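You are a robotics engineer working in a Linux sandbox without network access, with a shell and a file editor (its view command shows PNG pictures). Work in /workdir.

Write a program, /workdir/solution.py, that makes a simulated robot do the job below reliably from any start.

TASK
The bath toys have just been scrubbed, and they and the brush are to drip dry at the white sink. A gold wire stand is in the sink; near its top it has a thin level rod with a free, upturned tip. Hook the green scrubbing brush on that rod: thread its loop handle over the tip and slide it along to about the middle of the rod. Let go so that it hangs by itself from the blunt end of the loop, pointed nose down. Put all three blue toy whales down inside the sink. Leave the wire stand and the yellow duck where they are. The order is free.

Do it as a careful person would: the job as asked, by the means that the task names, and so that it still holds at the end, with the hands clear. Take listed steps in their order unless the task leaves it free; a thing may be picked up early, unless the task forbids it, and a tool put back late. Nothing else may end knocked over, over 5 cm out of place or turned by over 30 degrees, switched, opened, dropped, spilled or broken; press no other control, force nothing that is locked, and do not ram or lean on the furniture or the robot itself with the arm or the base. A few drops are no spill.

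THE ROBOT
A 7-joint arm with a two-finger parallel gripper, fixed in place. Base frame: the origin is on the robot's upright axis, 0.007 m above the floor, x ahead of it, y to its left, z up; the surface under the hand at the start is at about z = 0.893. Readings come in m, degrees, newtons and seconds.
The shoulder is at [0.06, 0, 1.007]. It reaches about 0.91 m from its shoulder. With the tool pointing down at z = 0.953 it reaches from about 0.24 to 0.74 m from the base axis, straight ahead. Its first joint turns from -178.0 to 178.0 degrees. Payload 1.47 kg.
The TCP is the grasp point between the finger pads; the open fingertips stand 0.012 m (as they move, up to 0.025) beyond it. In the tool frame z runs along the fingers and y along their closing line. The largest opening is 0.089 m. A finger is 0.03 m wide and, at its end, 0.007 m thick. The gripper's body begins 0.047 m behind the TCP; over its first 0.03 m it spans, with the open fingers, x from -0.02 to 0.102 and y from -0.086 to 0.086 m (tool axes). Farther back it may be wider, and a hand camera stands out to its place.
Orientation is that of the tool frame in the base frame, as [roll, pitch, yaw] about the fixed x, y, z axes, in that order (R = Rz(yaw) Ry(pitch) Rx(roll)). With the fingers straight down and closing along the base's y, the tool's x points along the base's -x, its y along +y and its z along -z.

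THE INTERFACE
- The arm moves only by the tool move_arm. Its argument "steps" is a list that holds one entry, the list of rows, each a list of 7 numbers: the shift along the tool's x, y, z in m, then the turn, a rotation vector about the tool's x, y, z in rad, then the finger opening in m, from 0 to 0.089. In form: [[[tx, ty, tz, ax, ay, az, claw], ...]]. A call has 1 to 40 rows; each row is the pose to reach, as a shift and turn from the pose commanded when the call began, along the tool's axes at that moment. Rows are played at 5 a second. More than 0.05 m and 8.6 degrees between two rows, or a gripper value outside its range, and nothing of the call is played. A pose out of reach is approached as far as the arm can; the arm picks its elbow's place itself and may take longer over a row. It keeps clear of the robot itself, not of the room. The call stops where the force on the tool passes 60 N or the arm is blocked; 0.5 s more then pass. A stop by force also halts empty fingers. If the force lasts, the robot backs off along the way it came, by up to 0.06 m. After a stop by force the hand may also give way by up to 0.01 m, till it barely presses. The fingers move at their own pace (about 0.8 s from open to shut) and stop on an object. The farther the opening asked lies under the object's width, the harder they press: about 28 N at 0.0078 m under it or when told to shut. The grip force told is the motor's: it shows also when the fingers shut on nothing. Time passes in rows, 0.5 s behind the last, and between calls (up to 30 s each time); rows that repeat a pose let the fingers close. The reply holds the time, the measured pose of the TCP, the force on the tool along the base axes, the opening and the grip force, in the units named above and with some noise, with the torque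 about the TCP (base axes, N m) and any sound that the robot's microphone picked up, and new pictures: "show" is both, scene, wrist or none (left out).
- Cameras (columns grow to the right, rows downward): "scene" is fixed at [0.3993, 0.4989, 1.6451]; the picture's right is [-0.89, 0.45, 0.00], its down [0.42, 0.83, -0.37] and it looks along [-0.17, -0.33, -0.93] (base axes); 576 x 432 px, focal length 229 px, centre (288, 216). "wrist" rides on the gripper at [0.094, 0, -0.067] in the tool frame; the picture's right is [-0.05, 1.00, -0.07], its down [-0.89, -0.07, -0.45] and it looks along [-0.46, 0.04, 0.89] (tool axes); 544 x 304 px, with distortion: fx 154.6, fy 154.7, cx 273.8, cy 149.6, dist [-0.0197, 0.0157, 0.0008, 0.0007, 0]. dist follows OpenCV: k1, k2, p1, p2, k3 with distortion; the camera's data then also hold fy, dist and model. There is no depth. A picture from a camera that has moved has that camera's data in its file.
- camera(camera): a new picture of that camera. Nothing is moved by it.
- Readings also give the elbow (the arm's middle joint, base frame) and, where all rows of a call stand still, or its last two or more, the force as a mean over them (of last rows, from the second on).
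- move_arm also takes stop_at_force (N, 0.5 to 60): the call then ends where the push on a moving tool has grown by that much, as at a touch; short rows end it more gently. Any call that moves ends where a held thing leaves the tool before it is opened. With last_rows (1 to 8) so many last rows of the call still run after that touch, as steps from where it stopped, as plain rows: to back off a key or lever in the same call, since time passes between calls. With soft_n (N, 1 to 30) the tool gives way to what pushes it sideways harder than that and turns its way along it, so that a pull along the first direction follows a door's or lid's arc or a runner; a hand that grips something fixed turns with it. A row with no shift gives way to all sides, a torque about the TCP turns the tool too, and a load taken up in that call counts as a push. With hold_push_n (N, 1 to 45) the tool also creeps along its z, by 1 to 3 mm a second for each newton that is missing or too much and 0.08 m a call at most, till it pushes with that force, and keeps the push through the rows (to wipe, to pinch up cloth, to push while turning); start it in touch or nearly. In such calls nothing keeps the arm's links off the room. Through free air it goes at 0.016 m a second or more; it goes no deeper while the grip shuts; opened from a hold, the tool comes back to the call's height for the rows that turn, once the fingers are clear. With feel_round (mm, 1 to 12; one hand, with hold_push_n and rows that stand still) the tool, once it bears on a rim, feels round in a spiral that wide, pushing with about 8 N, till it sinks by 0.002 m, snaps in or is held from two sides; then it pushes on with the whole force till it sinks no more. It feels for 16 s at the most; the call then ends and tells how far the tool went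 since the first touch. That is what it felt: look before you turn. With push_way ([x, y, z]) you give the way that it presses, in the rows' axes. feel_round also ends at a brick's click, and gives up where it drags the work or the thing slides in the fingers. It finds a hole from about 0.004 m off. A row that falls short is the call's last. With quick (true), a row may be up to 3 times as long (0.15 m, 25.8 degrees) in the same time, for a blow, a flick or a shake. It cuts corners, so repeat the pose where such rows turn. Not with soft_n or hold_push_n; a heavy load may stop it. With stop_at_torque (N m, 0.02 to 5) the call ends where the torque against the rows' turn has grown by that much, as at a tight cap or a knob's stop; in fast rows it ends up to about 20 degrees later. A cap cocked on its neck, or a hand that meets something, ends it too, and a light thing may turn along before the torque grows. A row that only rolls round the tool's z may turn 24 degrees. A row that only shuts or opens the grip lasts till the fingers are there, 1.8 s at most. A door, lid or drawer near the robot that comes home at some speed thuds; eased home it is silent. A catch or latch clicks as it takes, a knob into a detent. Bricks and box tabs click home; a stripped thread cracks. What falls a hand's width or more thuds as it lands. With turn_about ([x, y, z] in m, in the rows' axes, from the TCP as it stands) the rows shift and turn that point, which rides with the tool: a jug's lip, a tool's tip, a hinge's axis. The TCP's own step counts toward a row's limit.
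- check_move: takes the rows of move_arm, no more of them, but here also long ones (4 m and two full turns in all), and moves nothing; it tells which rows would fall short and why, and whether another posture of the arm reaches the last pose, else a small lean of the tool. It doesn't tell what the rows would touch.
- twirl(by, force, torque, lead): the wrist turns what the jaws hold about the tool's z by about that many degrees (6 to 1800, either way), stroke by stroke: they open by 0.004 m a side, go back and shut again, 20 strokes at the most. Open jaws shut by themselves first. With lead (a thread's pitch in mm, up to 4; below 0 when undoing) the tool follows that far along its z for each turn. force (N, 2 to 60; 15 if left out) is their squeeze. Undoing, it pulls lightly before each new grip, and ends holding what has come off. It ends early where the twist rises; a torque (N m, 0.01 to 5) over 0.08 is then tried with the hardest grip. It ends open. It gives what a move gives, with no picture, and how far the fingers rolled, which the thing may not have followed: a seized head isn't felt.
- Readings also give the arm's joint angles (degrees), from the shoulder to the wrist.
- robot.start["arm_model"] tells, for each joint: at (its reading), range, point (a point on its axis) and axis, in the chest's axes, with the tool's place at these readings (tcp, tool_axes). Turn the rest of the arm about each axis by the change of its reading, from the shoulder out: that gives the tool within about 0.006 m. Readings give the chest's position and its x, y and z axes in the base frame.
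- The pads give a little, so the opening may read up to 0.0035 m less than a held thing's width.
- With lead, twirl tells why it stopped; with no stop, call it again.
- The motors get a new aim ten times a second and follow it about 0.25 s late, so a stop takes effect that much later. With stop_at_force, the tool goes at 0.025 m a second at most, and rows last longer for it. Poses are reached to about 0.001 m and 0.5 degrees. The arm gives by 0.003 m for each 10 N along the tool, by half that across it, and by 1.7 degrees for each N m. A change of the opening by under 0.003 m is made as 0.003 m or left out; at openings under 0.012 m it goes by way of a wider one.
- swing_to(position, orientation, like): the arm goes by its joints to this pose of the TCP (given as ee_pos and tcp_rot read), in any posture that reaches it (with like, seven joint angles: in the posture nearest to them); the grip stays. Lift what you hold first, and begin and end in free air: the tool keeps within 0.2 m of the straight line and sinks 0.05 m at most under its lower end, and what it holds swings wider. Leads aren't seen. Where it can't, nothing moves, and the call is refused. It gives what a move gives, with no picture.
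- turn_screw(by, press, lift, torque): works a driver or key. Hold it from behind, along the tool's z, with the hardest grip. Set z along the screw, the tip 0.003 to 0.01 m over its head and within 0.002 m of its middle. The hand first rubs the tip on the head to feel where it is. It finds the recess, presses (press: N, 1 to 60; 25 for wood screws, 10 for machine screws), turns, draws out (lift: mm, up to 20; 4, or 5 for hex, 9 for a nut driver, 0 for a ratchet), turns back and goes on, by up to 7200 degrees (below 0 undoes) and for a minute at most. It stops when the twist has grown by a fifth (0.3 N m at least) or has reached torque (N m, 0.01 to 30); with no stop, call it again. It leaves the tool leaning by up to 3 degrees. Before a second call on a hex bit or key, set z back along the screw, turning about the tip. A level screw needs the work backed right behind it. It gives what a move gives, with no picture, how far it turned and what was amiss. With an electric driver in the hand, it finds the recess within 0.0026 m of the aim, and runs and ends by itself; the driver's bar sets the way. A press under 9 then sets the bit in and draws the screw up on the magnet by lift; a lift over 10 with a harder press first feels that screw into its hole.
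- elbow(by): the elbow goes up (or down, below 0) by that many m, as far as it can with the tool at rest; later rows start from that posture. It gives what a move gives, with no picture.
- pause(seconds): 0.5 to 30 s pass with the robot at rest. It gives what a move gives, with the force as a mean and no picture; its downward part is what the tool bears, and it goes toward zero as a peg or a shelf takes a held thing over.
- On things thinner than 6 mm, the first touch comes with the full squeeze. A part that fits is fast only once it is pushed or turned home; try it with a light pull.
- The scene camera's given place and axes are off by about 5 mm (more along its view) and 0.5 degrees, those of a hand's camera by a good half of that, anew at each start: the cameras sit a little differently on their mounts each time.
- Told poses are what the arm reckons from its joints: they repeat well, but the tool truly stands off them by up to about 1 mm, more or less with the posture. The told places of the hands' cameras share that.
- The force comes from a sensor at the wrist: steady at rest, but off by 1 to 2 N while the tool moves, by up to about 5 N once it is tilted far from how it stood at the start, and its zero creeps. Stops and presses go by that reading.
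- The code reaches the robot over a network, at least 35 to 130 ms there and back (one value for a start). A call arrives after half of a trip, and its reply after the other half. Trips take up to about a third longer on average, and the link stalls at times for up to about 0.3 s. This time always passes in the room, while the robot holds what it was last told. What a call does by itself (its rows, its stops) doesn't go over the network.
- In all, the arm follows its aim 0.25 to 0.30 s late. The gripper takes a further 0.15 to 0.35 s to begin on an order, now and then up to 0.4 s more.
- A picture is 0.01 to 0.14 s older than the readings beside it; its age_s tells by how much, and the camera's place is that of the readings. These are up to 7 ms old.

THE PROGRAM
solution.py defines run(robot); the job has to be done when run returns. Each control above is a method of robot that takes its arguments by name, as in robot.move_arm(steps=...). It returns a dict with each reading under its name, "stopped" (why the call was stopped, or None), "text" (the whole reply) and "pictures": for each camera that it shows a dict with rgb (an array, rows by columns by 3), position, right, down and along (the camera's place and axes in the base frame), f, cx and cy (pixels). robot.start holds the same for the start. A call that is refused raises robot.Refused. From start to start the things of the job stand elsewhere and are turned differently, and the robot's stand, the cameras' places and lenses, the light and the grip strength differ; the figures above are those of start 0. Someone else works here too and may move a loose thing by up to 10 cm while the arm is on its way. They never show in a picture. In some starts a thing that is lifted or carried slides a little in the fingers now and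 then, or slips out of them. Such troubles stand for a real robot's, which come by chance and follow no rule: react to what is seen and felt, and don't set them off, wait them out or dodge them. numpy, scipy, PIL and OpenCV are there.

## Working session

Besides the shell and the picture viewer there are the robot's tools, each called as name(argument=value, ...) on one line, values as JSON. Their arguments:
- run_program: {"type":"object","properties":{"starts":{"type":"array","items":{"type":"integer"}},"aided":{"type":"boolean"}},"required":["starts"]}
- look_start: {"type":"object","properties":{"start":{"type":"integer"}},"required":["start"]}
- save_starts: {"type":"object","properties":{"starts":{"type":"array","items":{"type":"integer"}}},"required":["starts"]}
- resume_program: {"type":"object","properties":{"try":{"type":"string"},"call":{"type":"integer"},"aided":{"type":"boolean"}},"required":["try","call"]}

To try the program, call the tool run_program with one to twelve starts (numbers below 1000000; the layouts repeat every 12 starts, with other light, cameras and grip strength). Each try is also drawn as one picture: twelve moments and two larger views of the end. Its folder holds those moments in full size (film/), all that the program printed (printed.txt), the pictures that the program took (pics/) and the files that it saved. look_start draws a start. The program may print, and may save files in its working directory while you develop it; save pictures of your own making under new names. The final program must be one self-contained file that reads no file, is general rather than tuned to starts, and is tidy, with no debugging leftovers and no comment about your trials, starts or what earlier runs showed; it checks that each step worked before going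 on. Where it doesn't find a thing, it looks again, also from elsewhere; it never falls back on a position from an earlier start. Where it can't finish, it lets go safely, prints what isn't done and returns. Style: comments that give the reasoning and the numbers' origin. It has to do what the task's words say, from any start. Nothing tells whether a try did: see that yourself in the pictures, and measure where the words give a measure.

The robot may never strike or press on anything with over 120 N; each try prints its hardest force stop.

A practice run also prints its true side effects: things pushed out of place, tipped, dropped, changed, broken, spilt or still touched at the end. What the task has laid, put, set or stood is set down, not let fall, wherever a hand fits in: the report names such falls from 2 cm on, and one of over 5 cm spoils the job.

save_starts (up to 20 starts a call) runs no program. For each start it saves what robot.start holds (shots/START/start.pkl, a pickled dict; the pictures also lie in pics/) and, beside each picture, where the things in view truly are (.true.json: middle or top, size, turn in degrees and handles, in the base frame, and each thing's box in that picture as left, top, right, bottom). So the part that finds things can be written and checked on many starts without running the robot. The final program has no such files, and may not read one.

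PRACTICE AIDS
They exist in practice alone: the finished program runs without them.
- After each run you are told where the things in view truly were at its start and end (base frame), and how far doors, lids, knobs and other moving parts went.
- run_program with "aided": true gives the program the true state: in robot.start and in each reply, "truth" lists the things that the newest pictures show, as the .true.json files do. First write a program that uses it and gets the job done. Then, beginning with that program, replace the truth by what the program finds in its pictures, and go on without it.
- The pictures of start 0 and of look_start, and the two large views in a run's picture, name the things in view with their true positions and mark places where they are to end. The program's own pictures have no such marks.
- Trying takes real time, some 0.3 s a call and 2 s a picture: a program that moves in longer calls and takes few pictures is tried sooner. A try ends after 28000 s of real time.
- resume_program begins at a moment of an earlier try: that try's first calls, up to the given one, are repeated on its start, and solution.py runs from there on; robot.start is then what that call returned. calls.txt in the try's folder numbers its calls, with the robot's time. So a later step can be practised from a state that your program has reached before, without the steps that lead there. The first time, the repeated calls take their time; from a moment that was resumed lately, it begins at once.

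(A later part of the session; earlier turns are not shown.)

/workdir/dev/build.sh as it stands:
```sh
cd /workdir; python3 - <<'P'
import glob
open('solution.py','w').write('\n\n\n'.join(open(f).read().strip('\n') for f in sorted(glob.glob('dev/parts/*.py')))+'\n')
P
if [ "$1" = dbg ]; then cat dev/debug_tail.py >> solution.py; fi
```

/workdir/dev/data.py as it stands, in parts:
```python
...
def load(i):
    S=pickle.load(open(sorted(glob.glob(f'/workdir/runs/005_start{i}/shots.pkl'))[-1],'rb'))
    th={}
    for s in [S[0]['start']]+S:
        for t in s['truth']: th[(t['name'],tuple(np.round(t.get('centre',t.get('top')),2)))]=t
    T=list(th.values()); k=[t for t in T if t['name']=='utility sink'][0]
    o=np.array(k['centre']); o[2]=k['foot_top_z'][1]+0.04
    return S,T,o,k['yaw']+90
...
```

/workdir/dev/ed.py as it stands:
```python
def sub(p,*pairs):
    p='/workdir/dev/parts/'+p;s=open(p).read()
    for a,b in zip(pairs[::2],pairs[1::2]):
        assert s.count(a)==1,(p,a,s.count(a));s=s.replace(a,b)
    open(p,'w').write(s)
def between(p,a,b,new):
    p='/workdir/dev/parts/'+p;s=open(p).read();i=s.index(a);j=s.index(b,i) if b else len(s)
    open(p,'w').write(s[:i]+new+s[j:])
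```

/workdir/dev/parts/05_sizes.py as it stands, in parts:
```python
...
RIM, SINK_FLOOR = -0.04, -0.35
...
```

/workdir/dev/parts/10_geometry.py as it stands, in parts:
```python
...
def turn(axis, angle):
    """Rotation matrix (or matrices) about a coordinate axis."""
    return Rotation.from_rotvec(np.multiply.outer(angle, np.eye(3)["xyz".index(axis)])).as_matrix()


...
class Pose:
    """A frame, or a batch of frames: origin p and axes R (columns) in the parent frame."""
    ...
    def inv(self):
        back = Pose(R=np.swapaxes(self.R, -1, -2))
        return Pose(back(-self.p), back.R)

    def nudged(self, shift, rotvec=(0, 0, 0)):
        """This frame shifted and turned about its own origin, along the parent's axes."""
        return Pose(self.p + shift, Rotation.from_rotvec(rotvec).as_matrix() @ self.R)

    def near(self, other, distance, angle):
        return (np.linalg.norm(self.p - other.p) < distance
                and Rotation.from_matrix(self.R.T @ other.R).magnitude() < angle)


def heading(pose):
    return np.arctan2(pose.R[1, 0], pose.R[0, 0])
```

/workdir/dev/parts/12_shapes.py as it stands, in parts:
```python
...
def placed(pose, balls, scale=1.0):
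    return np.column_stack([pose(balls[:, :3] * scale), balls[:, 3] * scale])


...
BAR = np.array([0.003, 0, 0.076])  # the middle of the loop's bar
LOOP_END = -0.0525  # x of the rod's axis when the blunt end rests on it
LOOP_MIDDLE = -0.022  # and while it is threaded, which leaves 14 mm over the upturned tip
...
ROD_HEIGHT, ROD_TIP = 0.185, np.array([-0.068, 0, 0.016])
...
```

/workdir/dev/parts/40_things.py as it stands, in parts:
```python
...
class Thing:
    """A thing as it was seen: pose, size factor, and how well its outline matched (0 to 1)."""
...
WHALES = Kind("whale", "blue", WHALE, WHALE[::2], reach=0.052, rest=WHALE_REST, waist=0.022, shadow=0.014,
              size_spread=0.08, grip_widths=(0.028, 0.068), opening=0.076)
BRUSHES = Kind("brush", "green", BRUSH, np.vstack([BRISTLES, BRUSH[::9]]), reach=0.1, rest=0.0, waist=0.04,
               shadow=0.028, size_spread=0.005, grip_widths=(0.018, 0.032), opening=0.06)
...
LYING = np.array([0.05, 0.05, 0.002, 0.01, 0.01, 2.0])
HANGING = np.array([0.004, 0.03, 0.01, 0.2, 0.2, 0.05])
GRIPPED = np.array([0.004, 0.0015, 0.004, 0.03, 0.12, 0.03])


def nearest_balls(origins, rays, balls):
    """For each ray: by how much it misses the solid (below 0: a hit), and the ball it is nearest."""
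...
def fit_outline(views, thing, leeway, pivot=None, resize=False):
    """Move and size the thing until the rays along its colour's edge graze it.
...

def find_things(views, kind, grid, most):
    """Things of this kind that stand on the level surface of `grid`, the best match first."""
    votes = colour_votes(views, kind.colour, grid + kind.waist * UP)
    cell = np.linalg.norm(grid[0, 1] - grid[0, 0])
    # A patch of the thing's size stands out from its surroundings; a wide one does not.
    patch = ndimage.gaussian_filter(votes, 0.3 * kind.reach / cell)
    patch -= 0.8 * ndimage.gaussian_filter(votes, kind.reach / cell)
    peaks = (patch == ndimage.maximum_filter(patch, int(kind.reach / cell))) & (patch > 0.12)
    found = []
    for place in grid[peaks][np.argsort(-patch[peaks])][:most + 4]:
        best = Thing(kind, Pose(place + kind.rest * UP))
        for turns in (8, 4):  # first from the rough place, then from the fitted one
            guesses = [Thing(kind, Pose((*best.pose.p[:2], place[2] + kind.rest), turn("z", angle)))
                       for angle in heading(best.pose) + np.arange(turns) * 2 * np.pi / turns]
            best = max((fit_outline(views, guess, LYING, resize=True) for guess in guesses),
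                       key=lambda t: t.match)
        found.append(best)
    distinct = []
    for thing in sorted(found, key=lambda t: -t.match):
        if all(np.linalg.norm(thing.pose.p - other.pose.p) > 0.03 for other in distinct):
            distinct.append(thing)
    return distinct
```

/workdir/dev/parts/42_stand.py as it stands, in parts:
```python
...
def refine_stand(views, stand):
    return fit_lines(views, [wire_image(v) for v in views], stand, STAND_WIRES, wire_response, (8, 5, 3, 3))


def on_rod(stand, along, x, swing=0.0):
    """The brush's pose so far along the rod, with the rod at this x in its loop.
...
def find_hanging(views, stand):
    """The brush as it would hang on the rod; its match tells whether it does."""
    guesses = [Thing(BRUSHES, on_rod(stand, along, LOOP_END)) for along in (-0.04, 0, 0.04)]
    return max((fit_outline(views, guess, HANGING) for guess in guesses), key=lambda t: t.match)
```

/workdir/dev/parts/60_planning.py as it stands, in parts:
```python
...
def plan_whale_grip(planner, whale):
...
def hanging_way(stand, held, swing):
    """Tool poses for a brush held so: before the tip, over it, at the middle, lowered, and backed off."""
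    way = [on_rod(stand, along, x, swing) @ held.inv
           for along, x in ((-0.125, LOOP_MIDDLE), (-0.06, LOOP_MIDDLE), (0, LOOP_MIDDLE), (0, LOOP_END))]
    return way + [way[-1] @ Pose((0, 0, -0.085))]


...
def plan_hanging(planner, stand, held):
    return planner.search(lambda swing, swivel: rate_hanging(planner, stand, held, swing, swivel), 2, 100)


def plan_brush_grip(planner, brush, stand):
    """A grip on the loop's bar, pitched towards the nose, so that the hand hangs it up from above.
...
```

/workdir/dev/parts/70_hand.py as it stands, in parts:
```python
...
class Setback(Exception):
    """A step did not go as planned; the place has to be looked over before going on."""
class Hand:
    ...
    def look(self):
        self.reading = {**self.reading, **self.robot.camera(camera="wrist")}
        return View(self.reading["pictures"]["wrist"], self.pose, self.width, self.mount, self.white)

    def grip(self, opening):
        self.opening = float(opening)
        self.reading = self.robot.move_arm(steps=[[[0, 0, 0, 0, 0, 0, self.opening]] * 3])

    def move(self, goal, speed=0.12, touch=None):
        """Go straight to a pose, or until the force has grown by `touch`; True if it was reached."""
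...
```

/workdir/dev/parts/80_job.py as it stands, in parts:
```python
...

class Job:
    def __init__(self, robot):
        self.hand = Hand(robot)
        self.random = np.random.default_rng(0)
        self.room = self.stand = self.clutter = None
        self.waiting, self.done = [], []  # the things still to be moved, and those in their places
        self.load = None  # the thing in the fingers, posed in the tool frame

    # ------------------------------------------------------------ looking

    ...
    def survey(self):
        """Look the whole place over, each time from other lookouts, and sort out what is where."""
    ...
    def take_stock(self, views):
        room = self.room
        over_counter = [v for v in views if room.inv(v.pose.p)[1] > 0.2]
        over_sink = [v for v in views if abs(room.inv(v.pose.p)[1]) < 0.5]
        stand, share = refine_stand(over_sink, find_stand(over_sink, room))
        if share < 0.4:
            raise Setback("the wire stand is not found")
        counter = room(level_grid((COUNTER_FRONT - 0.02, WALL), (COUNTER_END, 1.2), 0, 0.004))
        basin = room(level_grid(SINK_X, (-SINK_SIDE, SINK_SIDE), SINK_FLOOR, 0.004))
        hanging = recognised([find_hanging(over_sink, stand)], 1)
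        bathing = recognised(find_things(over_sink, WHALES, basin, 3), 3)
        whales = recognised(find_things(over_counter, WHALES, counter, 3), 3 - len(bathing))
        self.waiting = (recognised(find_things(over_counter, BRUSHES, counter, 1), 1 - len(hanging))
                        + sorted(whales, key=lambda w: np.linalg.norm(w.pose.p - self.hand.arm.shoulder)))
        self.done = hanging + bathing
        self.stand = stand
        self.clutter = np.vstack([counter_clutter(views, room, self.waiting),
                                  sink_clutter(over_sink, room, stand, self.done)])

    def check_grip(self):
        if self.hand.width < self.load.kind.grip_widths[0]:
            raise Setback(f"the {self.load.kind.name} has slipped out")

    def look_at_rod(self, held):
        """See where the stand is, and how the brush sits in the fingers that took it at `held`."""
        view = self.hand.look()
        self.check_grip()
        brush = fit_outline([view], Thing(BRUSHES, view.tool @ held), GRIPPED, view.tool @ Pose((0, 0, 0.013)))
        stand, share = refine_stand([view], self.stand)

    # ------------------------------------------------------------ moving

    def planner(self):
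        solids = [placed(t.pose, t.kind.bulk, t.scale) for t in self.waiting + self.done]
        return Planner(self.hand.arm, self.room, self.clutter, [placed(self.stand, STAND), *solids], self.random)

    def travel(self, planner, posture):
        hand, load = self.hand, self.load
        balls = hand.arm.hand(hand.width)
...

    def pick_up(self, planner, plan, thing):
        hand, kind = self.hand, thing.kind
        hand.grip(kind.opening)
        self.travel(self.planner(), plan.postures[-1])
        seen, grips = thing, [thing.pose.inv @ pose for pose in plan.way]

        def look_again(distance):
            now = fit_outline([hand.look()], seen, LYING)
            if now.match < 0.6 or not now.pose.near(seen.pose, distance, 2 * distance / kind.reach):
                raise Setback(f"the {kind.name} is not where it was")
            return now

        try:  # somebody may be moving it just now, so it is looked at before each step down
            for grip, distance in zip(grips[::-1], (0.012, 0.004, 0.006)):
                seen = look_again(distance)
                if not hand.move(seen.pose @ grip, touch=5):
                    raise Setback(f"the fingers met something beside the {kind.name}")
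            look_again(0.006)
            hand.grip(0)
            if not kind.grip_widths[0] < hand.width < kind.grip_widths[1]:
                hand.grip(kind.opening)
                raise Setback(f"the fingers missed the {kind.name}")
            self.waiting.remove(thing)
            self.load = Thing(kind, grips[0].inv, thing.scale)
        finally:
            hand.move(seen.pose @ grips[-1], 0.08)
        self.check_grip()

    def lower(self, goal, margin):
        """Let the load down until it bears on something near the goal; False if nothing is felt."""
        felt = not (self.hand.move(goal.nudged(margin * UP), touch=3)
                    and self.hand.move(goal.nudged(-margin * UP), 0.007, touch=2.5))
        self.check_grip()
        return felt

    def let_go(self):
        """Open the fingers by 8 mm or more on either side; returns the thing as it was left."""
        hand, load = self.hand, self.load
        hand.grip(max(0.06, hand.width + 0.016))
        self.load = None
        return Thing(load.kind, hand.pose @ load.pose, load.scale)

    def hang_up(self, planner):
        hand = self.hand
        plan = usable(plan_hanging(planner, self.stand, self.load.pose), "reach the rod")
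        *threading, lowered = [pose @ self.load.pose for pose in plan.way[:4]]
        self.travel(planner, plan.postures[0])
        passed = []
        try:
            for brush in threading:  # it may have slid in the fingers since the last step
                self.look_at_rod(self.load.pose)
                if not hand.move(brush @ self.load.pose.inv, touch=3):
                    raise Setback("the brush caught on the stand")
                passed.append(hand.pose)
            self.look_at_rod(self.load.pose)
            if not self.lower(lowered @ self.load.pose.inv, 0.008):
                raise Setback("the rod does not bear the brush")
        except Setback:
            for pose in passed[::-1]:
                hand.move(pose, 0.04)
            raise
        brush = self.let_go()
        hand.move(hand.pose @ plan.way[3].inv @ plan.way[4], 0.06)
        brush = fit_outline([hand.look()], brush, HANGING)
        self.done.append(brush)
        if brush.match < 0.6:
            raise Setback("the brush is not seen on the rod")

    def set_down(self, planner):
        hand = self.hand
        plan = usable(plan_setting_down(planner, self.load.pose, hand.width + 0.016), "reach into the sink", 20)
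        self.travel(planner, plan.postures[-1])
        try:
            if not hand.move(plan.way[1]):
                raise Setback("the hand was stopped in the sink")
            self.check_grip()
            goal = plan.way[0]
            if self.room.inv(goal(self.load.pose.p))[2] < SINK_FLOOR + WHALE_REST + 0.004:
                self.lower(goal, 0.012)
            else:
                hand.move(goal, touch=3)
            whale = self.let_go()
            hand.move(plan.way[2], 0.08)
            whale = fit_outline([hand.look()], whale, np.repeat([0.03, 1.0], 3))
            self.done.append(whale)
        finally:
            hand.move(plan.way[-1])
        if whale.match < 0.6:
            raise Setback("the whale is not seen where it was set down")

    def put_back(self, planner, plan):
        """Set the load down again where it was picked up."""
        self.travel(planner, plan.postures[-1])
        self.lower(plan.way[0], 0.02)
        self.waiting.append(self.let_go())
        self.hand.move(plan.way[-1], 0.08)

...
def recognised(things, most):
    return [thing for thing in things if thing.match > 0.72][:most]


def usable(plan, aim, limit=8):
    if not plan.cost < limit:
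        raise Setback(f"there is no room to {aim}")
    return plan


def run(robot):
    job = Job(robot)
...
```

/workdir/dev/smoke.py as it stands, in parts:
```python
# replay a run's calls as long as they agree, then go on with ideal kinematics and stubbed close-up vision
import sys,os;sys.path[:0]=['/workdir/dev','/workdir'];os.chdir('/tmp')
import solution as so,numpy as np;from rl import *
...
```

View /workdir/v/m.png

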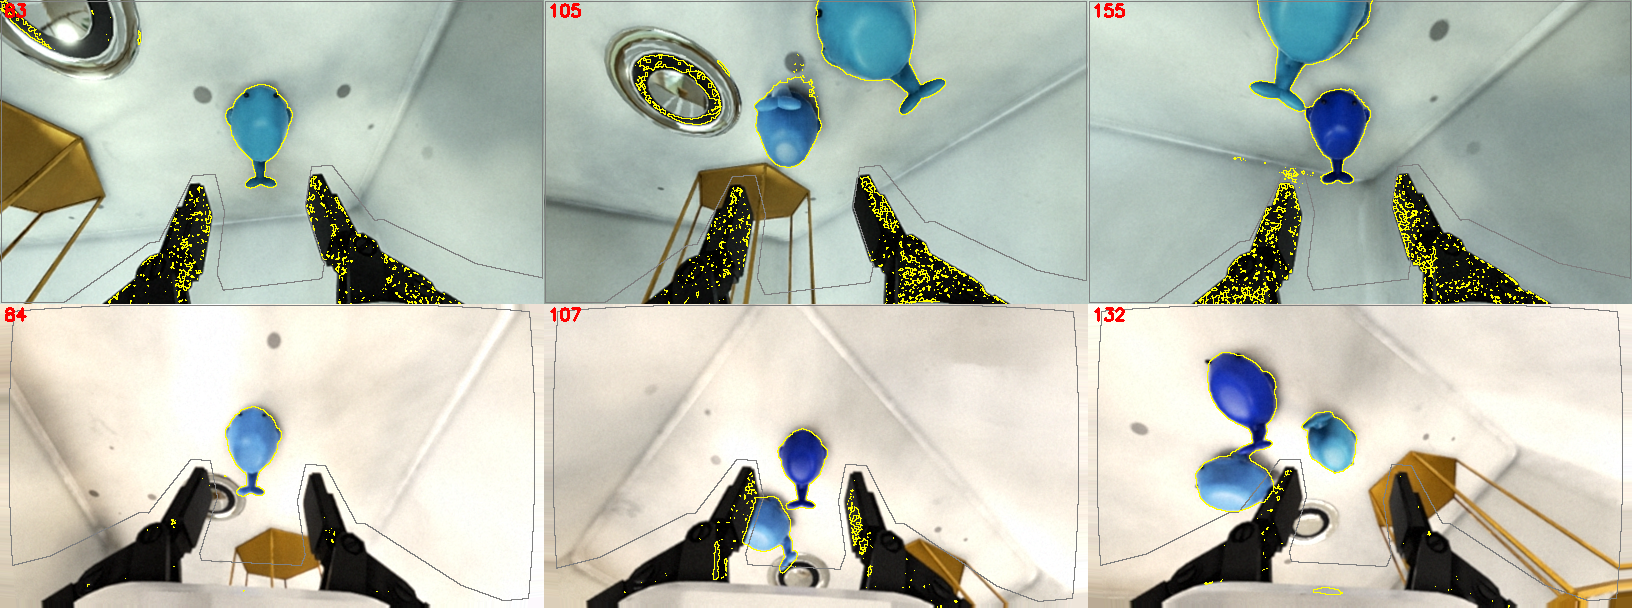

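```bash
cd /workdir && cat > /tmp/e.py <<'E'
import sys;sys.path[:0]=['/workdir/dev']
from ed import *
between('80_job.py','        hanging = recognised(','        self.stand = stand\n','''        brush = find_hanging(over_sink, stand)
        hanging = [brush] if brush.match > FAIR and abs(stand.inv(brush.pose(BAR))[0]) < 0.03 else []
        # The sink's floor lies twice as far off as the counter, so a fair match has to do there.
        bathing = matching(find_things(over_sink, WHALES, basin, 3), FAIR)
        known = [w for w in bathing if any(w.pose.near(t.pose, 0.04, np.inf) for t in self.done)][:3]
        whales = matching(find_things(over_counter, WHALES, counter, 3), GOOD)[:3 - len(known)]
        self.done = hanging + (known + [w for w in bathing if w not in known])[:3 - len(whales)]
        self.waiting = matching(find_things(over_counter, BRUSHES, counter, 1), GOOD)[:1 - len(hanging)] + whales
''')
between('80_job.py','    def look_at_rod','    # ------------------------------------------------------------ moving','''    def look_at_load(self, held):
        """See how the brush sits in the fingers that took it at `held`: it may have slid since."""
        view = self.hand.look()
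        self.check_grip()
        brush = fit_outline([view], Thing(BRUSHES, view.tool @ held), GRIPPED, view.tool @ Pose((0, 0, 0.013)))
        if brush.match < GOOD:
            raise Setback("the brush does not sit in the fingers as it should")
        self.load.pose = view.tool.inv @ brush.pose
        return view

    def check_stand(self, view, stand, distance):
        """The stand as this view shows it, which has to be where it was. It slides too easily to be felt."""
        seen, share = refine_stand([view], stand)
        if share < 0.55 or np.linalg.norm((seen(ROD_TIP) - stand(ROD_TIP))[:2]) > distance:
            raise Setback("the wire stand is not where it was")
        return seen

''')
sub('80_job.py','''            now = fit_outline([hand.look()], seen, LYING)
            if now.match < 0.6 or not now.pose.near(seen.pose, distance, 2 * distance / kind.reach):
''','''            guess = Thing(kind, Pose((*seen.pose.p[:2], thing.pose.p[2]), seen.pose.R), thing.scale)
            now = fit_outline([hand.look()], guess, LYING)
            if now.match < FAIR or not now.pose.near(seen.pose, distance, 2 * distance / kind.reach):
''','(0.012, 0.004, 0.006)','(0.012, 0.005, 0.007)','            look_again(0.006)','            look_again(0.009)')
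between('80_job.py','    def hang_up','    def set_down','''    def hang_up(self, planner):
        hand, held, stand = self.hand, self.load.pose, self.stand
        plan = usable(plan_hanging(planner, stand, held), "reach the rod")
        *threading, middle, lowered, away = [pose @ held for pose in plan.way]
        self.travel(planner, plan.postures[0])
        passed = []
        try:
            for brush in (*threading, middle):
                stand = self.check_stand(self.look_at_load(held), stand, 0.008)
                if not hand.move(brush @ self.load.pose.inv, touch=3):
                    raise Setback("the brush caught on the stand")
                passed.append(hand.pose)
            self.look_at_load(held)
            if not self.lower(lowered @ self.load.pose.inv, 0.012):
                raise Setback("the rod does not bear the brush")
        except Setback:
            for pose in passed[::-1]:
                hand.move(pose, 0.04)
            raise
        brush = self.let_go()
        hand.move(hand.pose.nudged(away.p - lowered.p), 0.06)
        brush = fit_outline([hand.look()], brush, HANGING)
        self.done.append(brush)
        if brush.match < FAIR:
            raise Setback("the brush is not seen on the rod")

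''')
sub('80_job.py','''            whale = fit_outline([hand.look()], whale, np.repeat([0.03, 1.0], 3))
''','''            whale = fit_standing([hand.look()], WHALES, (*whale.pose.p[:2], self.room.p[2] + SINK_FLOOR))
''','if whale.match < 0.6:','if whale.match < FAIR:')
between('80_job.py','    def put_back',None,'''    def put_back(self, planner, plan, thing):
        """Set the load down again where it was picked up."""
        self.travel(planner, plan.postures[-1])
        self.lower(thing.pose @ self.load.pose.inv, 0.02)
        self.waiting.append(self.let_go())
        self.hand.move(plan.way[-1], 0.08)

    def deliver(self, thing):
        """Take a thing to its place. After a setback the hand is empty again."""
        planner = self.planner(but=thing)
        if thing.kind is BRUSHES:
            plan, place = plan_brush_grip(planner, thing, self.stand), self.hang_up
        else:
            plan, place = plan_whale_grip(planner, thing), self.set_down
        try:
            self.pick_up(usable(plan, f"take the {thing.kind.name}"), thing)
            place(planner)
        except Setback:
            self.troubles.append(thing.pose)
            if self.load and self.hand.width > 0.005:
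                self.hand.grip(0)
            if self.load and self.hand.width > 0.005:
                self.put_back(planner, plan, thing)
            self.load = None
            raise

    def agenda(self):
        """The brush first, while nothing lies under the rod, then the nearest whale; what gave trouble, last."""
        return sorted(self.waiting, key=lambda t: (
            sum(t.pose.near(pose, 0.02, np.inf) for pose in self.troubles), t.kind is WHALES,
            np.linalg.norm(t.pose.p - self.hand.arm.shoulder)))

    def undone(self):
        whales = 3 - sum(t.kind is WHALES for t in self.done)
        return (["the brush does not hang at the middle of the rod"] * all(t.kind is WHALES for t in self.done)
                + [f"{whales} of the whales are not in the sink"] * (whales > 0))


def run(robot):
    job, fruitless = Job(robot), 0
    for rounds_left in range(11, -1, -1):
        try:
            fruitless += 1
            job.survey()  # the last survey is the check of the whole job, and leaves the hand clear
            if not job.undone():
                print("The brush hangs on the rod and the whales are in the sink.")
                return
            for thing in job.agenda() if rounds_left else []:
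                fruitless = 0
                job.deliver(thing)
        except (Setback, robot.Refused) as setback:
            print(f"Looking again: {setback}.")
        if fruitless == 3:
            break
    print(f"Not done: {' and '.join(job.undone()) or 'the last check'}.")
''')
sub('80_job.py','def pick_up(self, planner, plan, thing)','def pick_up(self, plan, thing)',
'''    def planner(self):
        solids = [placed(t.pose, t.kind.bulk, t.scale) for t in self.waiting + self.done]
''','''    def planner(self, but=None):
        solids = [placed(t.pose, t.kind.bulk, t.scale) for t in self.waiting + self.done if t is not but]
''','''posed in the tool frame
''','''posed in the tool frame
        self.troubles = []  # the poses of the things at which something went wrong
''')
sub('60_planning.py','''    way = [on_rod(stand, along, x, swing) @ held.inv
           for along, x in ((-0.125, LOOP_MIDDLE), (-0.06, LOOP_MIDDLE), (0, LOOP_MIDDLE), (0, LOOP_END))]
''','''    way = [on_rod(stand, along, LOOP_MIDDLE, swing) @ held.inv for along in (-0.125, -0.075, -0.052, 0)]
    way.append(on_rod(stand, 0, LOOP_END, swing) @ held.inv)
''','before the tip, over it, at the middle','before the tip, at it, past it, at the middle')
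between('40_things.py','    found = []\n    for place in grid[peaks]','    distinct = []','''    found = [fit_standing(views, kind, place) for place in grid[peaks][np.argsort(-patch[peaks])][:most + 4]]
''')
sub('40_things.py','def find_things(','''def fit_standing(views, kind, place):
    """The thing that stands at about this place of a level surface, whichever way it points."""
    best = Thing(kind, Pose(place))
    for turns in (8, 4):  # first from the rough place, then from the fitted one
        guesses = [Thing(kind, Pose((*best.pose.p[:2], place[2] + kind.rest), turn("z", angle)))
                   for angle in heading(best.pose) + np.arange(turns) * 2 * np.pi / turns]
        best = max((fit_outline(views, guess, LYING, resize=True) for guess in guesses), key=lambda t: t.match)
    return best


def matching(things, least):
    return [thing for thing in things if thing.match > least]


def find_things(''','''GRIPPED = np.array([0.004, 0.0015, 0.004, 0.03, 0.12, 0.03])
''','''GRIPPED = np.array([0.004, 0.0015, 0.004, 0.03, 0.12, 0.03])
# From near by the things match by 0.8 or more, and a sponge or a tub of their colour by 0.6 at most.
GOOD, FAIR = 0.72, 0.55
''')
E
python3 /tmp/e.py && sh dev/build.sh dbg && time python3 dev/smoke.py 011_start1; tail -5 /tmp/log.txt | cut -c1-200; grep -c . /tmp/log.txt
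```

```text
CRASH e 1384, in run
NameError: name 'usable' is not defined


  File "/workdir/solution.py", line 1296, in deliver
    self.pick_up(usable(plan, f"take the {thing.kind.name}"), thing)
                 ^^^^^^
NameError: name 'usable' is not defined

46
real	0m13.243s
user	0m15.900s
sys	0m0.650s
```

```bash
cd /workdir && cat > /tmp/e.py <<'E'
import sys;sys.path[:0]=['/workdir/dev']
from ed import *
sub('80_job.py','class Job:','''def usable(plan, aim, limit=8):
    if not plan.cost < limit:
        raise Setback(f"there is no room to {aim}")
    return plan


class Job:''')
E
python3 /tmp/e.py && sh dev/build.sh dbg && time python3 dev/smoke.py 011_start1; tail -5 /tmp/log.txt | cut -c1-200; grep -c . /tmp/log.txt
```

```text
LIVE from 38
The brush hangs on the rod and the whales are in the sink.

   #158 t51 swing p[ 0.517 -0.003  1.268] q[  0 -19   0  96   0  74   0] F[0.6, -0.6, -1.3] w0.0890 dq [0 0 0 0 0 0 0] 
   #160 t51 swing p[ 0.527 -0.149  1.268] q[-18 -13   0  91   0  74   0] F[0.6, -0.6, -1.3] w0.0890 dq [0 0 0 0 0 0 0] 
   #162 t51 swing p[ 0.539 -0.298  1.268] q[-32  -2   0  82   0  67   0] F[0.6, -0.6, -1.3] w0.0890 dq [0 0 0 0 0 0 0] 
   #164 t51 swing p[ 0.552 -0.451  1.268] q[-42  15   0  65   0  61   0] F[0.6, -0.6, -1.3] w0.0890 dq [0 0 0 0 0 0 0] 
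The brush hangs on the rod and the whales are in the sink.
144
real	0m30.136s
user	0m33.957s
sys	0m0.506s
```

run_program(starts=[12,13,14,15,16,17,18,19,20,21,22,23], aided=true)

```text
start 12: the program ran to its end; ended at 236 s after 160 calls; force stops 0; side effects: none; picture: runs/012_start12/film.png
truly, at the start (base frame, m): scrubbing brush middle [0.359, 0.14, 0.935], turned 82.0 degrees; roll stand arm top [0.518, -0.125, 1.078], turned -86.0 degrees; toy whale middle [0.351, 0.616, 0.918], turned -67.0 degrees; utility sink middle [0.653, -0.251, 0.423], turned -83.0 degrees; toy whale middle [0.548, 0.222, 0.918], turned 127.0 degrees; toy whale middle [0.527, 0.497, 0.918], turned -70.0 degrees; shower gel bottle flip lid middle [0.274, 0.329, 1.08], turned to -0.0 degrees (shut 0.0, open 150.0); shower gel bottle middle [0.274, 0.329, 0.985], turned 128.0 degrees
truly, at the end (base frame, m): scrubbing brush middle [0.517, -0.119, 1.023], turned 93.0 degrees; roll stand arm top [0.518, -0.125, 1.078], turned -86.0 degrees; toy whale middle [0.645, -0.334, 0.568], turned -168.0 degrees; utility sink middle [0.653, -0.251, 0.423], turned -83.0 degrees; toy whale middle [0.577, -0.397, 0.568], turned -35.0 degrees; toy whale middle [0.48, -0.406, 0.568], turned 133.0 degrees; tap spout middle [0.815, -0.232, 1.123], turned to 0.0 degrees (shut 0.0, open 60.0)
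truly, parts that move: shower gel bottle flip lid turns from 0 (shut) to 150 (open) degrees: -0 at the start, -0 to -0 on the way, -0 at the end; tap spout turns from 0 (shut) to 60 (open) degrees: 0 at the start, 0 to 0 on the way, 0 at the end; hot tap turns from 0 (shut) to 85 (open) degrees: 0 at the start, 0 to 0 on the way, 0 at the end; cold tap turns from 0 (shut) to 85 (open) degrees: -0 at the start, -0 to -0 on the way, -0 at the end
The brush hangs on the rod and the whales are in the sink.

start 13: the program ran to its end; ended at 251 s after 163 calls; force stops 0; side effects: none; picture: runs/012_start13/film.png
truly, at the start (base frame, m): scrubbing brush middle [0.601, 0.104, 0.944], turned 93.0 degrees; roll stand arm top [0.542, -0.164, 1.086], turned -71.0 degrees; toy whale middle [0.511, 0.395, 0.928], turned 117.0 degrees; utility sink middle [0.693, -0.304, 0.432], turned -87.0 degrees; toy whale middle [0.531, 0.242, 0.928], turned 12.0 degrees; toy whale middle [0.575, 0.54, 0.928], turned 95.0 degrees; travel wash bottle flip lid middle [0.364, 0.171, 1.07], turned to -0.0 degrees (shut 0.0, open 150.0); travel wash bottle middle [0.364, 0.171, 0.984], turned -169.0 degrees
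truly, at the end (base frame, m): scrubbing brush middle [0.541, -0.159, 1.032], turned 106.0 degrees; roll stand arm top [0.542, -0.164, 1.086], turned -71.0 degrees; toy whale middle [0.644, -0.396, 0.578], turned 139.0 degrees; utility sink middle [0.693, -0.304, 0.432], turned -87.0 degrees; toy whale middle [0.568, -0.41, 0.578], turned 141.0 degrees; toy whale middle [0.567, -0.313, 0.578], turned 149.0 degrees; tap spout middle [0.855, -0.296, 1.132], turned to 0.0 degrees (shut 0.0, open 60.0); measuring jug middle [0.703, -0.754, 0.976], turned -147.0 degrees
truly, parts that move: travel wash bottle flip lid turns from 0 (shut) to 150 (open) degrees: -0 at the start, -0 to -0 on the way, -0 at the end; tap spout turns from 0 (shut) to 60 (open) degrees: 0 at the start, 0 to 0 on the way, 0 at the end; hot tap turns from 0 (shut) to 85 (open) degrees: 0 at the start, 0 to 0 on the way, 0 at the end; cold tap turns from 0 (shut) to 85 (open) degrees: -0 at the start, -0 to -0 on the way, -0 at the end; hand soap pump slides from 0 (shut) to 12 (open) mm: -0 at the start, -0 to -0 on the way, -0 at the end
The brush hangs on the rod and the whales are in the sink.

start 14: the program ran to its end; ended at 288 s after 201 calls; force stops 0; side effects: none; picture: runs/012_start14/film.png
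truly, at the start (base frame, m): scrubbing brush middle [0.47, 0.209, 0.94], turned 138.0 degrees; roll stand arm top [0.5, -0.152, 1.082], turned -72.0 degrees; toy whale middle [0.296, 0.299, 0.923], turned 132.0 degrees; utility sink middle [0.644, -0.264, 0.428], turned -85.0 degrees; toy whale middle [0.427, 0.402, 0.923], turned 49.0 degrees; toy whale middle [0.529, 0.422, 0.923], turned 94.0 degrees
truly, at the end (base frame, m): scrubbing brush middle [0.499, -0.146, 1.028], turned 106.0 degrees; roll stand arm top [0.5, -0.152, 1.082], turned -72.0 degrees; toy whale middle [0.543, -0.41, 0.573], turned 162.0 degrees; utility sink middle [0.644, -0.264, 0.428], turned -85.0 degrees; toy whale middle [0.63, -0.363, 0.573], turned 133.0 degrees; toy whale middle [0.457, -0.415, 0.573], turned -95.0 degrees; tap spout middle [0.806, -0.249, 1.128], turned to 0.0 degrees (shut 0.0, open 60.0)
truly, parts that move: tap spout turns from 0 (shut) to 60 (open) degrees: 0 at the start, 0 to 0 on the way, 0 at the end; hand soap pump slides from 0 (shut) to 12 (open) mm: -0 at the start, -0 to -0 on the way, -0 at the end; hot tap turns from 0 (shut) to 85 (open) degrees: 0 at the start, 0 to 0 on the way, 0 at the end; cold tap turns from 0 (shut) to 85 (open) degrees: -0 at the start, -0 to -0 on the way, -0 at the end; second counter drawer slides from 0 (shut) to 390 (open) mm: 0 at the start, 0 to 0 on the way, 0 at the end
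Looking again: the brush is not where it was.
The brush hangs on the rod and the whales are in the sink.

start 15: the program ran to its end; ended at 255 s after 163 calls; force stops 0; side effects: none; picture: runs/012_start15/film.png
truly, at the start (base frame, m): scrubbing brush middle [0.466, 0.088, 0.932], turned -72.0 degrees; roll stand arm top [0.474, -0.139, 1.075], turned -72.0 degrees; toy whale middle [0.327, 0.159, 0.915], turned 123.0 degrees; utility sink middle [0.617, -0.28, 0.42], turned -92.0 degrees; toy whale middle [0.328, 0.599, 0.915], turned 112.0 degrees; toy whale middle [0.539, 0.388, 0.915], turned -123.0 degrees; sun lotion bottle flip lid middle [0.361, 0.428, 1.067], turned to -0.0 degrees (shut 0.0, open 150.0); sun lotion bottle middle [0.361, 0.428, 0.977], turned 140.0 degrees
truly, at the end (base frame, m): scrubbing brush middle [0.469, -0.132, 1.02], turned 107.0 degrees; roll stand arm top [0.473, -0.137, 1.075], turned -72.0 degrees; toy whale middle [0.599, -0.347, 0.565], turned 11.0 degrees; utility sink middle [0.617, -0.28, 0.42], turned -92.0 degrees; toy whale middle [0.446, -0.42, 0.565], turned -33.0 degrees; toy whale middle [0.521, -0.39, 0.565], turned -19.0 degrees; tap spout middle [0.78, -0.286, 1.12], turned to 0.0 degrees (shut 0.0, open 60.0); measuring jug middle [0.588, -0.729, 0.964], turned -152.0 degrees
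truly, parts that move: sun lotion bottle flip lid turns from 0 (shut) to 150 (open) degrees: -0 at the start, -0 to -0 on the way, -0 at the end; tap spout turns from 0 (shut) to 60 (open) degrees: 0 at the start, 0 to 0 on the way, 0 at the end; hot tap turns from 0 (shut) to 85 (open) degrees: 0 at the start, 0 to 0 on the way, 0 at the end; cold tap turns from 0 (shut) to 85 (open) degrees: -0 at the start, -0 to -0 on the way, -0 at the end
The brush hangs on the rod and the whales are in the sink.

start 16: the program ran to its end; ended at 298 s after 207 calls; force stops 0; side effects: none; picture: runs/012_start16/film.png
truly, at the start (base frame, m): scrubbing brush middle [0.621, -0.04, 0.937], turned -49.0 degrees; roll stand arm top [0.351, -0.458, 1.08], turned -118.0 degrees; toy whale middle [0.573, 0.142, 0.92], turned -107.0 degrees; utility sink middle [0.365, -0.639, 0.425], turned -129.0 degrees; toy whale middle [0.842, -0.095, 0.92], turned 53.0 degrees; toy whale middle [0.776, 0.087, 0.92], turned 7.0 degrees
truly, at the end (base frame, m): toy whale middle [0.192, -0.607, 0.57], turned -171.0 degrees; utility sink middle [0.365, -0.639, 0.425], turned -129.0 degrees; toy whale middle [0.251, -0.684, 0.57], turned -75.0 degrees; toy whale middle [0.13, -0.65, 0.57], turned -141.0 degrees; tap spout middle [0.491, -0.742, 1.125], turned to 0.0 degrees (shut 0.0, open 60.0)
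truly, parts that move: sun lotion bottle flip lid turns from 0 (shut) to 150 (open) degrees: -0 at the start, -0 to -0 on the way, -0 at the end; tap spout turns from 0 (shut) to 60 (open) degrees: 0 at the start, 0 to 0 on the way, 0 at the end; cold tap turns from 0 (shut) to 85 (open) degrees: -0 at the start, -0 to -0 on the way, -0 at the end; hot tap turns from 0 (shut) to 85 (open) degrees: 0 at the start, 0 to 0 on the way, 0 at the end
Looking again: the brush is not where it was.
The brush hangs on the rod and the whales are in the sink.

start 17: the program ran to its end; ended at 245 s after 160 calls; force stops 0; side effects: none; picture: runs/012_start17/film.png
truly, at the start (base frame, m): scrubbing brush middle [0.515, 0.052, 0.94], turned 15.0 degrees; roll stand arm top [0.517, -0.186, 1.083], turned -105.0 degrees; toy whale middle [0.517, 0.391, 0.921], turned -95.0 degrees; utility sink middle [0.64, -0.326, 0.428], turned -94.0 degrees; toy whale middle [0.48, 0.312, 0.921], turned -101.0 degrees; toy whale middle [0.339, 0.228, 0.921], turned -168.0 degrees; saline bottle flip lid middle [0.509, 0.204, 1.005], turned to -0.0 degrees (shut 0.0, open 150.0); saline bottle middle [0.509, 0.204, 0.95], turned -162.0 degrees; rubber duck middle [0.442, 0.403, 0.918], turned 86.0 degrees
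truly, at the end (base frame, m): scrubbing brush middle [0.521, -0.181, 1.028], turned 75.0 degrees; roll stand arm top [0.517, -0.186, 1.083], turned -105.0 degrees; toy whale middle [0.63, -0.448, 0.571], turned -167.0 degrees; utility sink middle [0.64, -0.326, 0.428], turned -94.0 degrees; toy whale middle [0.485, -0.459, 0.571], turned 142.0 degrees; toy whale middle [0.562, -0.427, 0.571], turned -43.0 degrees; tap spout middle [0.802, -0.336, 1.128], turned to 0.0 degrees (shut 0.0, open 60.0)
truly, parts that move: saline bottle flip lid turns from 0 (shut) to 150 (open) degrees: -0 at the start, -0 to -0 on the way, -0 at the end; tap spout turns from 0 (shut) to 60 (open) degrees: 0 at the start, 0 to 0 on the way, 0 at the end; hand soap pump slides from 0 (shut) to 12 (open) mm: -0 at the start, -0 to -0 on the way, -0 at the end; hot tap turns from 0 (shut) to 85 (open) degrees: 0 at the start, 0 to 0 on the way, 0 at the end; cold tap turns from 0 (shut) to 85 (open) degrees: -0 at the start, -0 to -0 on the way, -0 at the end; second counter drawer slides from 0 (shut) to 390 (open) mm: 0 at the start, 0 to 0 on the way, 0 at the end
The brush hangs on the rod and the whales are in the sink.

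start 18: the program ran to its end; ended at 246 s after 163 calls; force stops 0; side effects: none; picture: runs/012_start18/film.png
truly, at the start (base frame, m): scrubbing brush middle [0.426, 0.064, 0.951], turned -75.0 degrees; roll stand arm top [0.536, -0.178, 1.094], turned -76.0 degrees; toy whale middle [0.564, 0.324, 0.935], turned -116.0 degrees; utility sink middle [0.683, -0.313, 0.439], turned -90.0 degrees; toy whale middle [0.601, 0.21, 0.935], turned -123.0 degrees; toy whale middle [0.6, 0.127, 0.935], turned -177.0 degrees
truly, at the end (base frame, m): scrubbing brush middle [0.539, -0.173, 1.039], turned 106.0 degrees; roll stand arm top [0.536, -0.179, 1.094], turned -76.0 degrees; toy whale middle [0.569, -0.328, 0.585], turned 26.0 degrees; utility sink middle [0.683, -0.313, 0.439], turned -90.0 degrees; toy whale middle [0.535, -0.419, 0.585], turned -45.0 degrees; toy whale middle [0.608, -0.414, 0.585], turned -22.0 degrees; tap spout middle [0.846, -0.311, 1.139], turned to 0.0 degrees (shut 0.0, open 60.0); measuring jug middle [0.673, -0.762, 0.983], turned -150.0 degrees
truly, parts that move: tap spout turns from 0 (shut) to 60 (open) degrees: 0 at the start, 0 to 0 on the way, 0 at the end; hot tap turns from 0 (shut) to 85 (open) degrees: 0 at the start, 0 to 0 on the way, 0 at the end; cold tap turns from 0 (shut) to 85 (open) degrees: -0 at the start, -0 to -0 on the way, -0 at the end
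The brush hangs on the rod and the whales are in the sink.

start 19: the program ran to its end; ended at 254 s after 164 calls; force stops 0; side effects: none; picture: runs/012_start19/film.png
truly, at the start (base frame, m): scrubbing brush middle [0.299, 0.433, 0.944], turned -27.0 degrees; roll stand arm top [0.505, 0.235, 1.087], turned -44.0 degrees; toy whale middle [0.203, 0.645, 0.928], turned 106.0 degrees; utility sink middle [0.703, 0.21, 0.432], turned -51.0 degrees; toy whale middle [0.169, 0.843, 0.928], turned -20.0 degrees; toy whale middle [0.108, 0.726, 0.928], turned 164.0 degrees
truly, at the end (base frame, m): scrubbing brush middle [0.501, 0.241, 1.032], turned 134.0 degrees; roll stand arm top [0.505, 0.235, 1.087], turned -44.0 degrees; toy whale middle [0.729, 0.068, 0.578], turned 50.0 degrees; utility sink middle [0.703, 0.21, 0.432], turned -51.0 degrees; toy whale middle [0.675, -0.011, 0.578], turned -169.0 degrees; toy whale middle [0.615, 0.075, 0.578], turned -103.0 degrees; tap spout middle [0.83, 0.312, 1.132], turned to 0.0 degrees (shut 0.0, open 60.0)
truly, parts that move: shampoo bottle flip lid turns from 0 (shut) to 150 (open) degrees: -0 at the start, -0 to -0 on the way, -0 at the end; tap spout turns from 0 (shut) to 60 (open) degrees: 0 at the start, 0 to 0 on the way, 0 at the end; hot tap turns from 0 (shut) to 85 (open) degrees: 0 at the start, 0 to 0 on the way, 0 at the end; cold tap turns from 0 (shut) to 85 (open) degrees: -0 at the start, -0 to -0 on the way, -0 at the end
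The brush hangs on the rod and the whales are in the sink.

start 20: the program ran to its end; ended at 288 s after 204 calls; force stops 0; side effects: none; picture: runs/012_start20/film.png
truly, at the start (base frame, m): scrubbing brush middle [0.573, 0.051, 0.947], turned 38.0 degrees; roll stand arm top [0.478, -0.162, 1.089], turned -88.0 degrees; toy whale middle [0.514, 0.364, 0.929], turned -96.0 degrees; utility sink middle [0.608, -0.325, 0.435], turned -95.0 degrees; toy whale middle [0.578, 0.503, 0.929], turned 11.0 degrees; toy whale middle [0.634, 0.304, 0.929], turned 0.0 degrees
truly, at the end (base frame, m): scrubbing brush middle [0.48, -0.157, 1.034], turned 89.0 degrees; roll stand arm top [0.478, -0.162, 1.089], turned -88.0 degrees; toy whale middle [0.504, -0.457, 0.579], turned -173.0 degrees; utility sink middle [0.608, -0.325, 0.435], turned -95.0 degrees; toy whale middle [0.566, -0.427, 0.579], turned -40.0 degrees; toy whale middle [0.47, -0.381, 0.579], turned 140.0 degrees; tap spout middle [0.77, -0.34, 1.135], turned to 0.0 degrees (shut 0.0, open 60.0); measuring jug middle [0.552, -0.772, 0.979], turned -155.0 degrees
truly, parts that move: tap spout turns from 0 (shut) to 60 (open) degrees: 0 at the start, 0 to 0 on the way, 0 at the end; hand soap pump slides from 0 (shut) to 12 (open) mm: -0 at the start, -0 to -0 on the way, -0 at the end; hot tap turns from 0 (shut) to 85 (open) degrees: 0 at the start, 0 to 0 on the way, 0 at the end; cold tap turns from 0 (shut) to 85 (open) degrees: -0 at the start, -0 to -0 on the way, -0 at the end; second counter drawer slides from 0 (shut) to 390 (open) mm: 0 at the start, 0 to 0 on the way, 0 at the end; serum bottle flip lid turns from 0 (shut) to 150 (open) degrees: -0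 at the start, -0 to -0 on the way, -0 at the end
Looking again: the brush has slipped out.
The brush hangs on the rod and the whales are in the sink.

start 21: the program ran to its end; ended at 248 s after 167 calls; force stops 0; side effects: none; picture: runs/012_start21/film.png
truly, at the start (base frame, m): scrubbing brush middle [0.443, 0.229, 0.933], turned 145.0 degrees; roll stand arm top [0.485, -0.191, 1.075], turned -85.0 degrees; toy whale middle [0.546, 0.496, 0.917], turned -95.0 degrees; utility sink middle [0.613, -0.355, 0.421], turned -96.0 degrees; toy whale middle [0.582, 0.355, 0.917], turned -85.0 degrees; toy whale middle [0.405, 0.471, 0.917], turned -125.0 degrees
truly, at the end (base frame, m): scrubbing brush middle [0.485, -0.186, 1.021], turned 94.0 degrees; roll stand arm top [0.485, -0.191, 1.075], turned -85.0 degrees; toy whale middle [0.457, -0.463, 0.567], turned -15.0 degrees; utility sink middle [0.613, -0.355, 0.421], turned -96.0 degrees; toy whale middle [0.541, -0.445, 0.567], turned 61.0 degrees; toy whale middle [0.505, -0.395, 0.567], turned -82.0 degrees; tap spout middle [0.775, -0.372, 1.121], turned to 0.0 degrees (shut 0.0, open 60.0); measuring jug middle [0.552, -0.8, 0.965], turned -156.0 degrees
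truly, parts that move: hand soap pump slides from 0 (shut) to 12 (open) mm: -0 at the start, -0 to -0 on the way, -0 at the end; shower gel bottle flip lid turns from 0 (shut) to 150 (open) degrees: -0 at the start, -0 to -0 on the way, -0 at the end; tap spout turns from 0 (shut) to 60 (open) degrees: 0 at the start, 0 to 0 on the way, 0 at the end; hot tap turns from 0 (shut) to 85 (open) degrees: 0 at the start, 0 to 0 on the way, 0 at the end; cold tap turns from 0 (shut) to 85 (open) degrees: -0 at the start, -0 to -0 on the way, -0 at the end; second counter drawer slides from 0 (shut) to 390 (open) mm: 0 at the start, 0 to 0 on the way, 0 at the end
The brush hangs on the rod and the whales are in the sink.

start 22: the program ran to its end; ended at 262 s after 164 calls; force stops 0; side effects: toy whale was let fall 3 cm into its place; picture: runs/012_start22/film.png
truly, at the start (base frame, m): scrubbing brush middle [0.539, -0.026, 0.937], turned 155.0 degrees; roll stand arm top [0.467, -0.403, 1.08], turned -103.0 degrees; toy whale middle [0.334, 0.102, 0.918], turned 91.0 degrees; utility sink middle [0.579, -0.549, 0.426], turned -96.0 degrees; toy whale middle [0.565, 0.318, 0.918], turned 78.0 degrees; toy whale middle [0.686, 0.355, 0.918], turned -2.0 degrees; sun lotion bottle flip lid middle [0.468, 0.204, 0.992], turned to -0.0 degrees (shut 0.0, open 150.0); sun lotion bottle middle [0.468, 0.204, 0.942], turned -9.0 degrees; rubber duck middle [0.441, 0.406, 0.915], turned 84.0 degrees; toilet roll middle [0.42, 0.522, 0.945], turned -117.0 degrees; lid middle [0.789, 0.217, 1.108], turned -117.0 degrees; sink sponge middle [0.592, 0.405, 0.912]
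truly, at the end (base frame, m): scrubbing brush middle [0.47, -0.398, 1.025], turned 77.0 degrees; roll stand arm top [0.467, -0.403, 1.08], turned -103.0 degrees; toy whale middle [0.374, -0.597, 0.566], turned -38.0 degrees; utility sink middle [0.579, -0.549, 0.426], turned -96.0 degrees; toy whale middle [0.386, -0.667, 0.567], turned -45.0 degrees; toy whale middle [0.436, -0.552, 0.568], turned -73.0 degrees; tap spout middle [0.74, -0.567, 1.126], turned to 0.0 degrees (shut 0.0, open 60.0)
truly, parts that move: sun lotion bottle flip lid turns from 0 (shut) to 150 (open) degrees: -0 at the start, -0 to -0 on the way, -0 at the end; toilet gel bottle flip lid turns from 0 (shut) to 150 (open) degrees: -0 at the start, -0 to -0 on the way, -0 at the end; tap spout turns from 0 (shut) to 60 (open) degrees: 0 at the start, 0 to 0 on the way, 0 at the end; hot tap turns from 0 (shut) to 85 (open) degrees: 0 at the start, 0 to 0 on the way, 0 at the end
The brush hangs on the rod and the whales are in the sink.

start 23: the program ran to its end; ended at 234 s after 160 calls; force stops 0; side effects: none; picture: runs/012_start23/film.png
truly, at the start (base frame, m): scrubbing brush middle [0.616, 0.127, 0.948], turned 100.0 degrees; roll stand arm top [0.568, -0.148, 1.09], turned -81.0 degrees; toy whale middle [0.547, 0.25, 0.931], turned -155.0 degrees; utility sink middle [0.697, -0.275, 0.436], turned -88.0 degrees; toy whale middle [0.529, 0.4, 0.931], turned -21.0 degrees; toy whale middle [0.406, 0.267, 0.931], turned 123.0 degrees; self tan bottle flip lid middle [0.448, 0.602, 1.083], turned to -0.0 degrees (shut 0.0, open 150.0); rubber duck middle [0.422, 0.525, 0.926], turned 92.0 degrees; self tan bottle middle [0.448, 0.602, 0.993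], turned -166.0 degrees
truly, at the end (base frame, m): scrubbing brush middle [0.568, -0.143, 1.037], turned 97.0 degrees; roll stand arm top [0.568, -0.148, 1.09], turned -81.0 degrees; toy whale middle [0.563, -0.404, 0.581], turned 138.0 degrees; utility sink middle [0.697, -0.275, 0.436], turned -88.0 degrees; toy whale middle [0.552, -0.318, 0.581], turned 52.0 degrees; toy whale middle [0.637, -0.363, 0.581], turned -31.0 degrees; tap spout middle [0.86, -0.269, 1.136], turned to 0.0 degrees (shut 0.0, open 60.0)
truly, parts that move: self tan bottle flip lid turns from 0 (shut) to 150 (open) degrees: -0 at the start, -0 to -0 on the way, -0 at the end; tap spout turns from 0 (shut) to 60 (open) degrees: 0 at the start, 0 to 0 on the way, 0 at the end; hand soap pump slides from 0 (shut) to 12 (open) mm: -0 at the start, -0 to -0 on the way, -0 at the end; hot tap turns from 0 (shut) to 85 (open) degrees: 0 at the start, 0 to 0 on the way, 0 at the end; shower gel bottle flip lid turns from 0 (shut) to 150 (open) degrees: -0 at the start, -0 to -0 on the way, -0 at the end; cold tap turns from 0 (shut) to 85 (open) degrees: -0 at the start, -0 to -0 on the way, -0 at the end; serum bottle flip lid turns from 0 (shut) to 150 (open) degrees: -0 at the start, -0 to -0 on the way, -0 at the end
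The brush hangs on the rod and the whales are in the sink.
```

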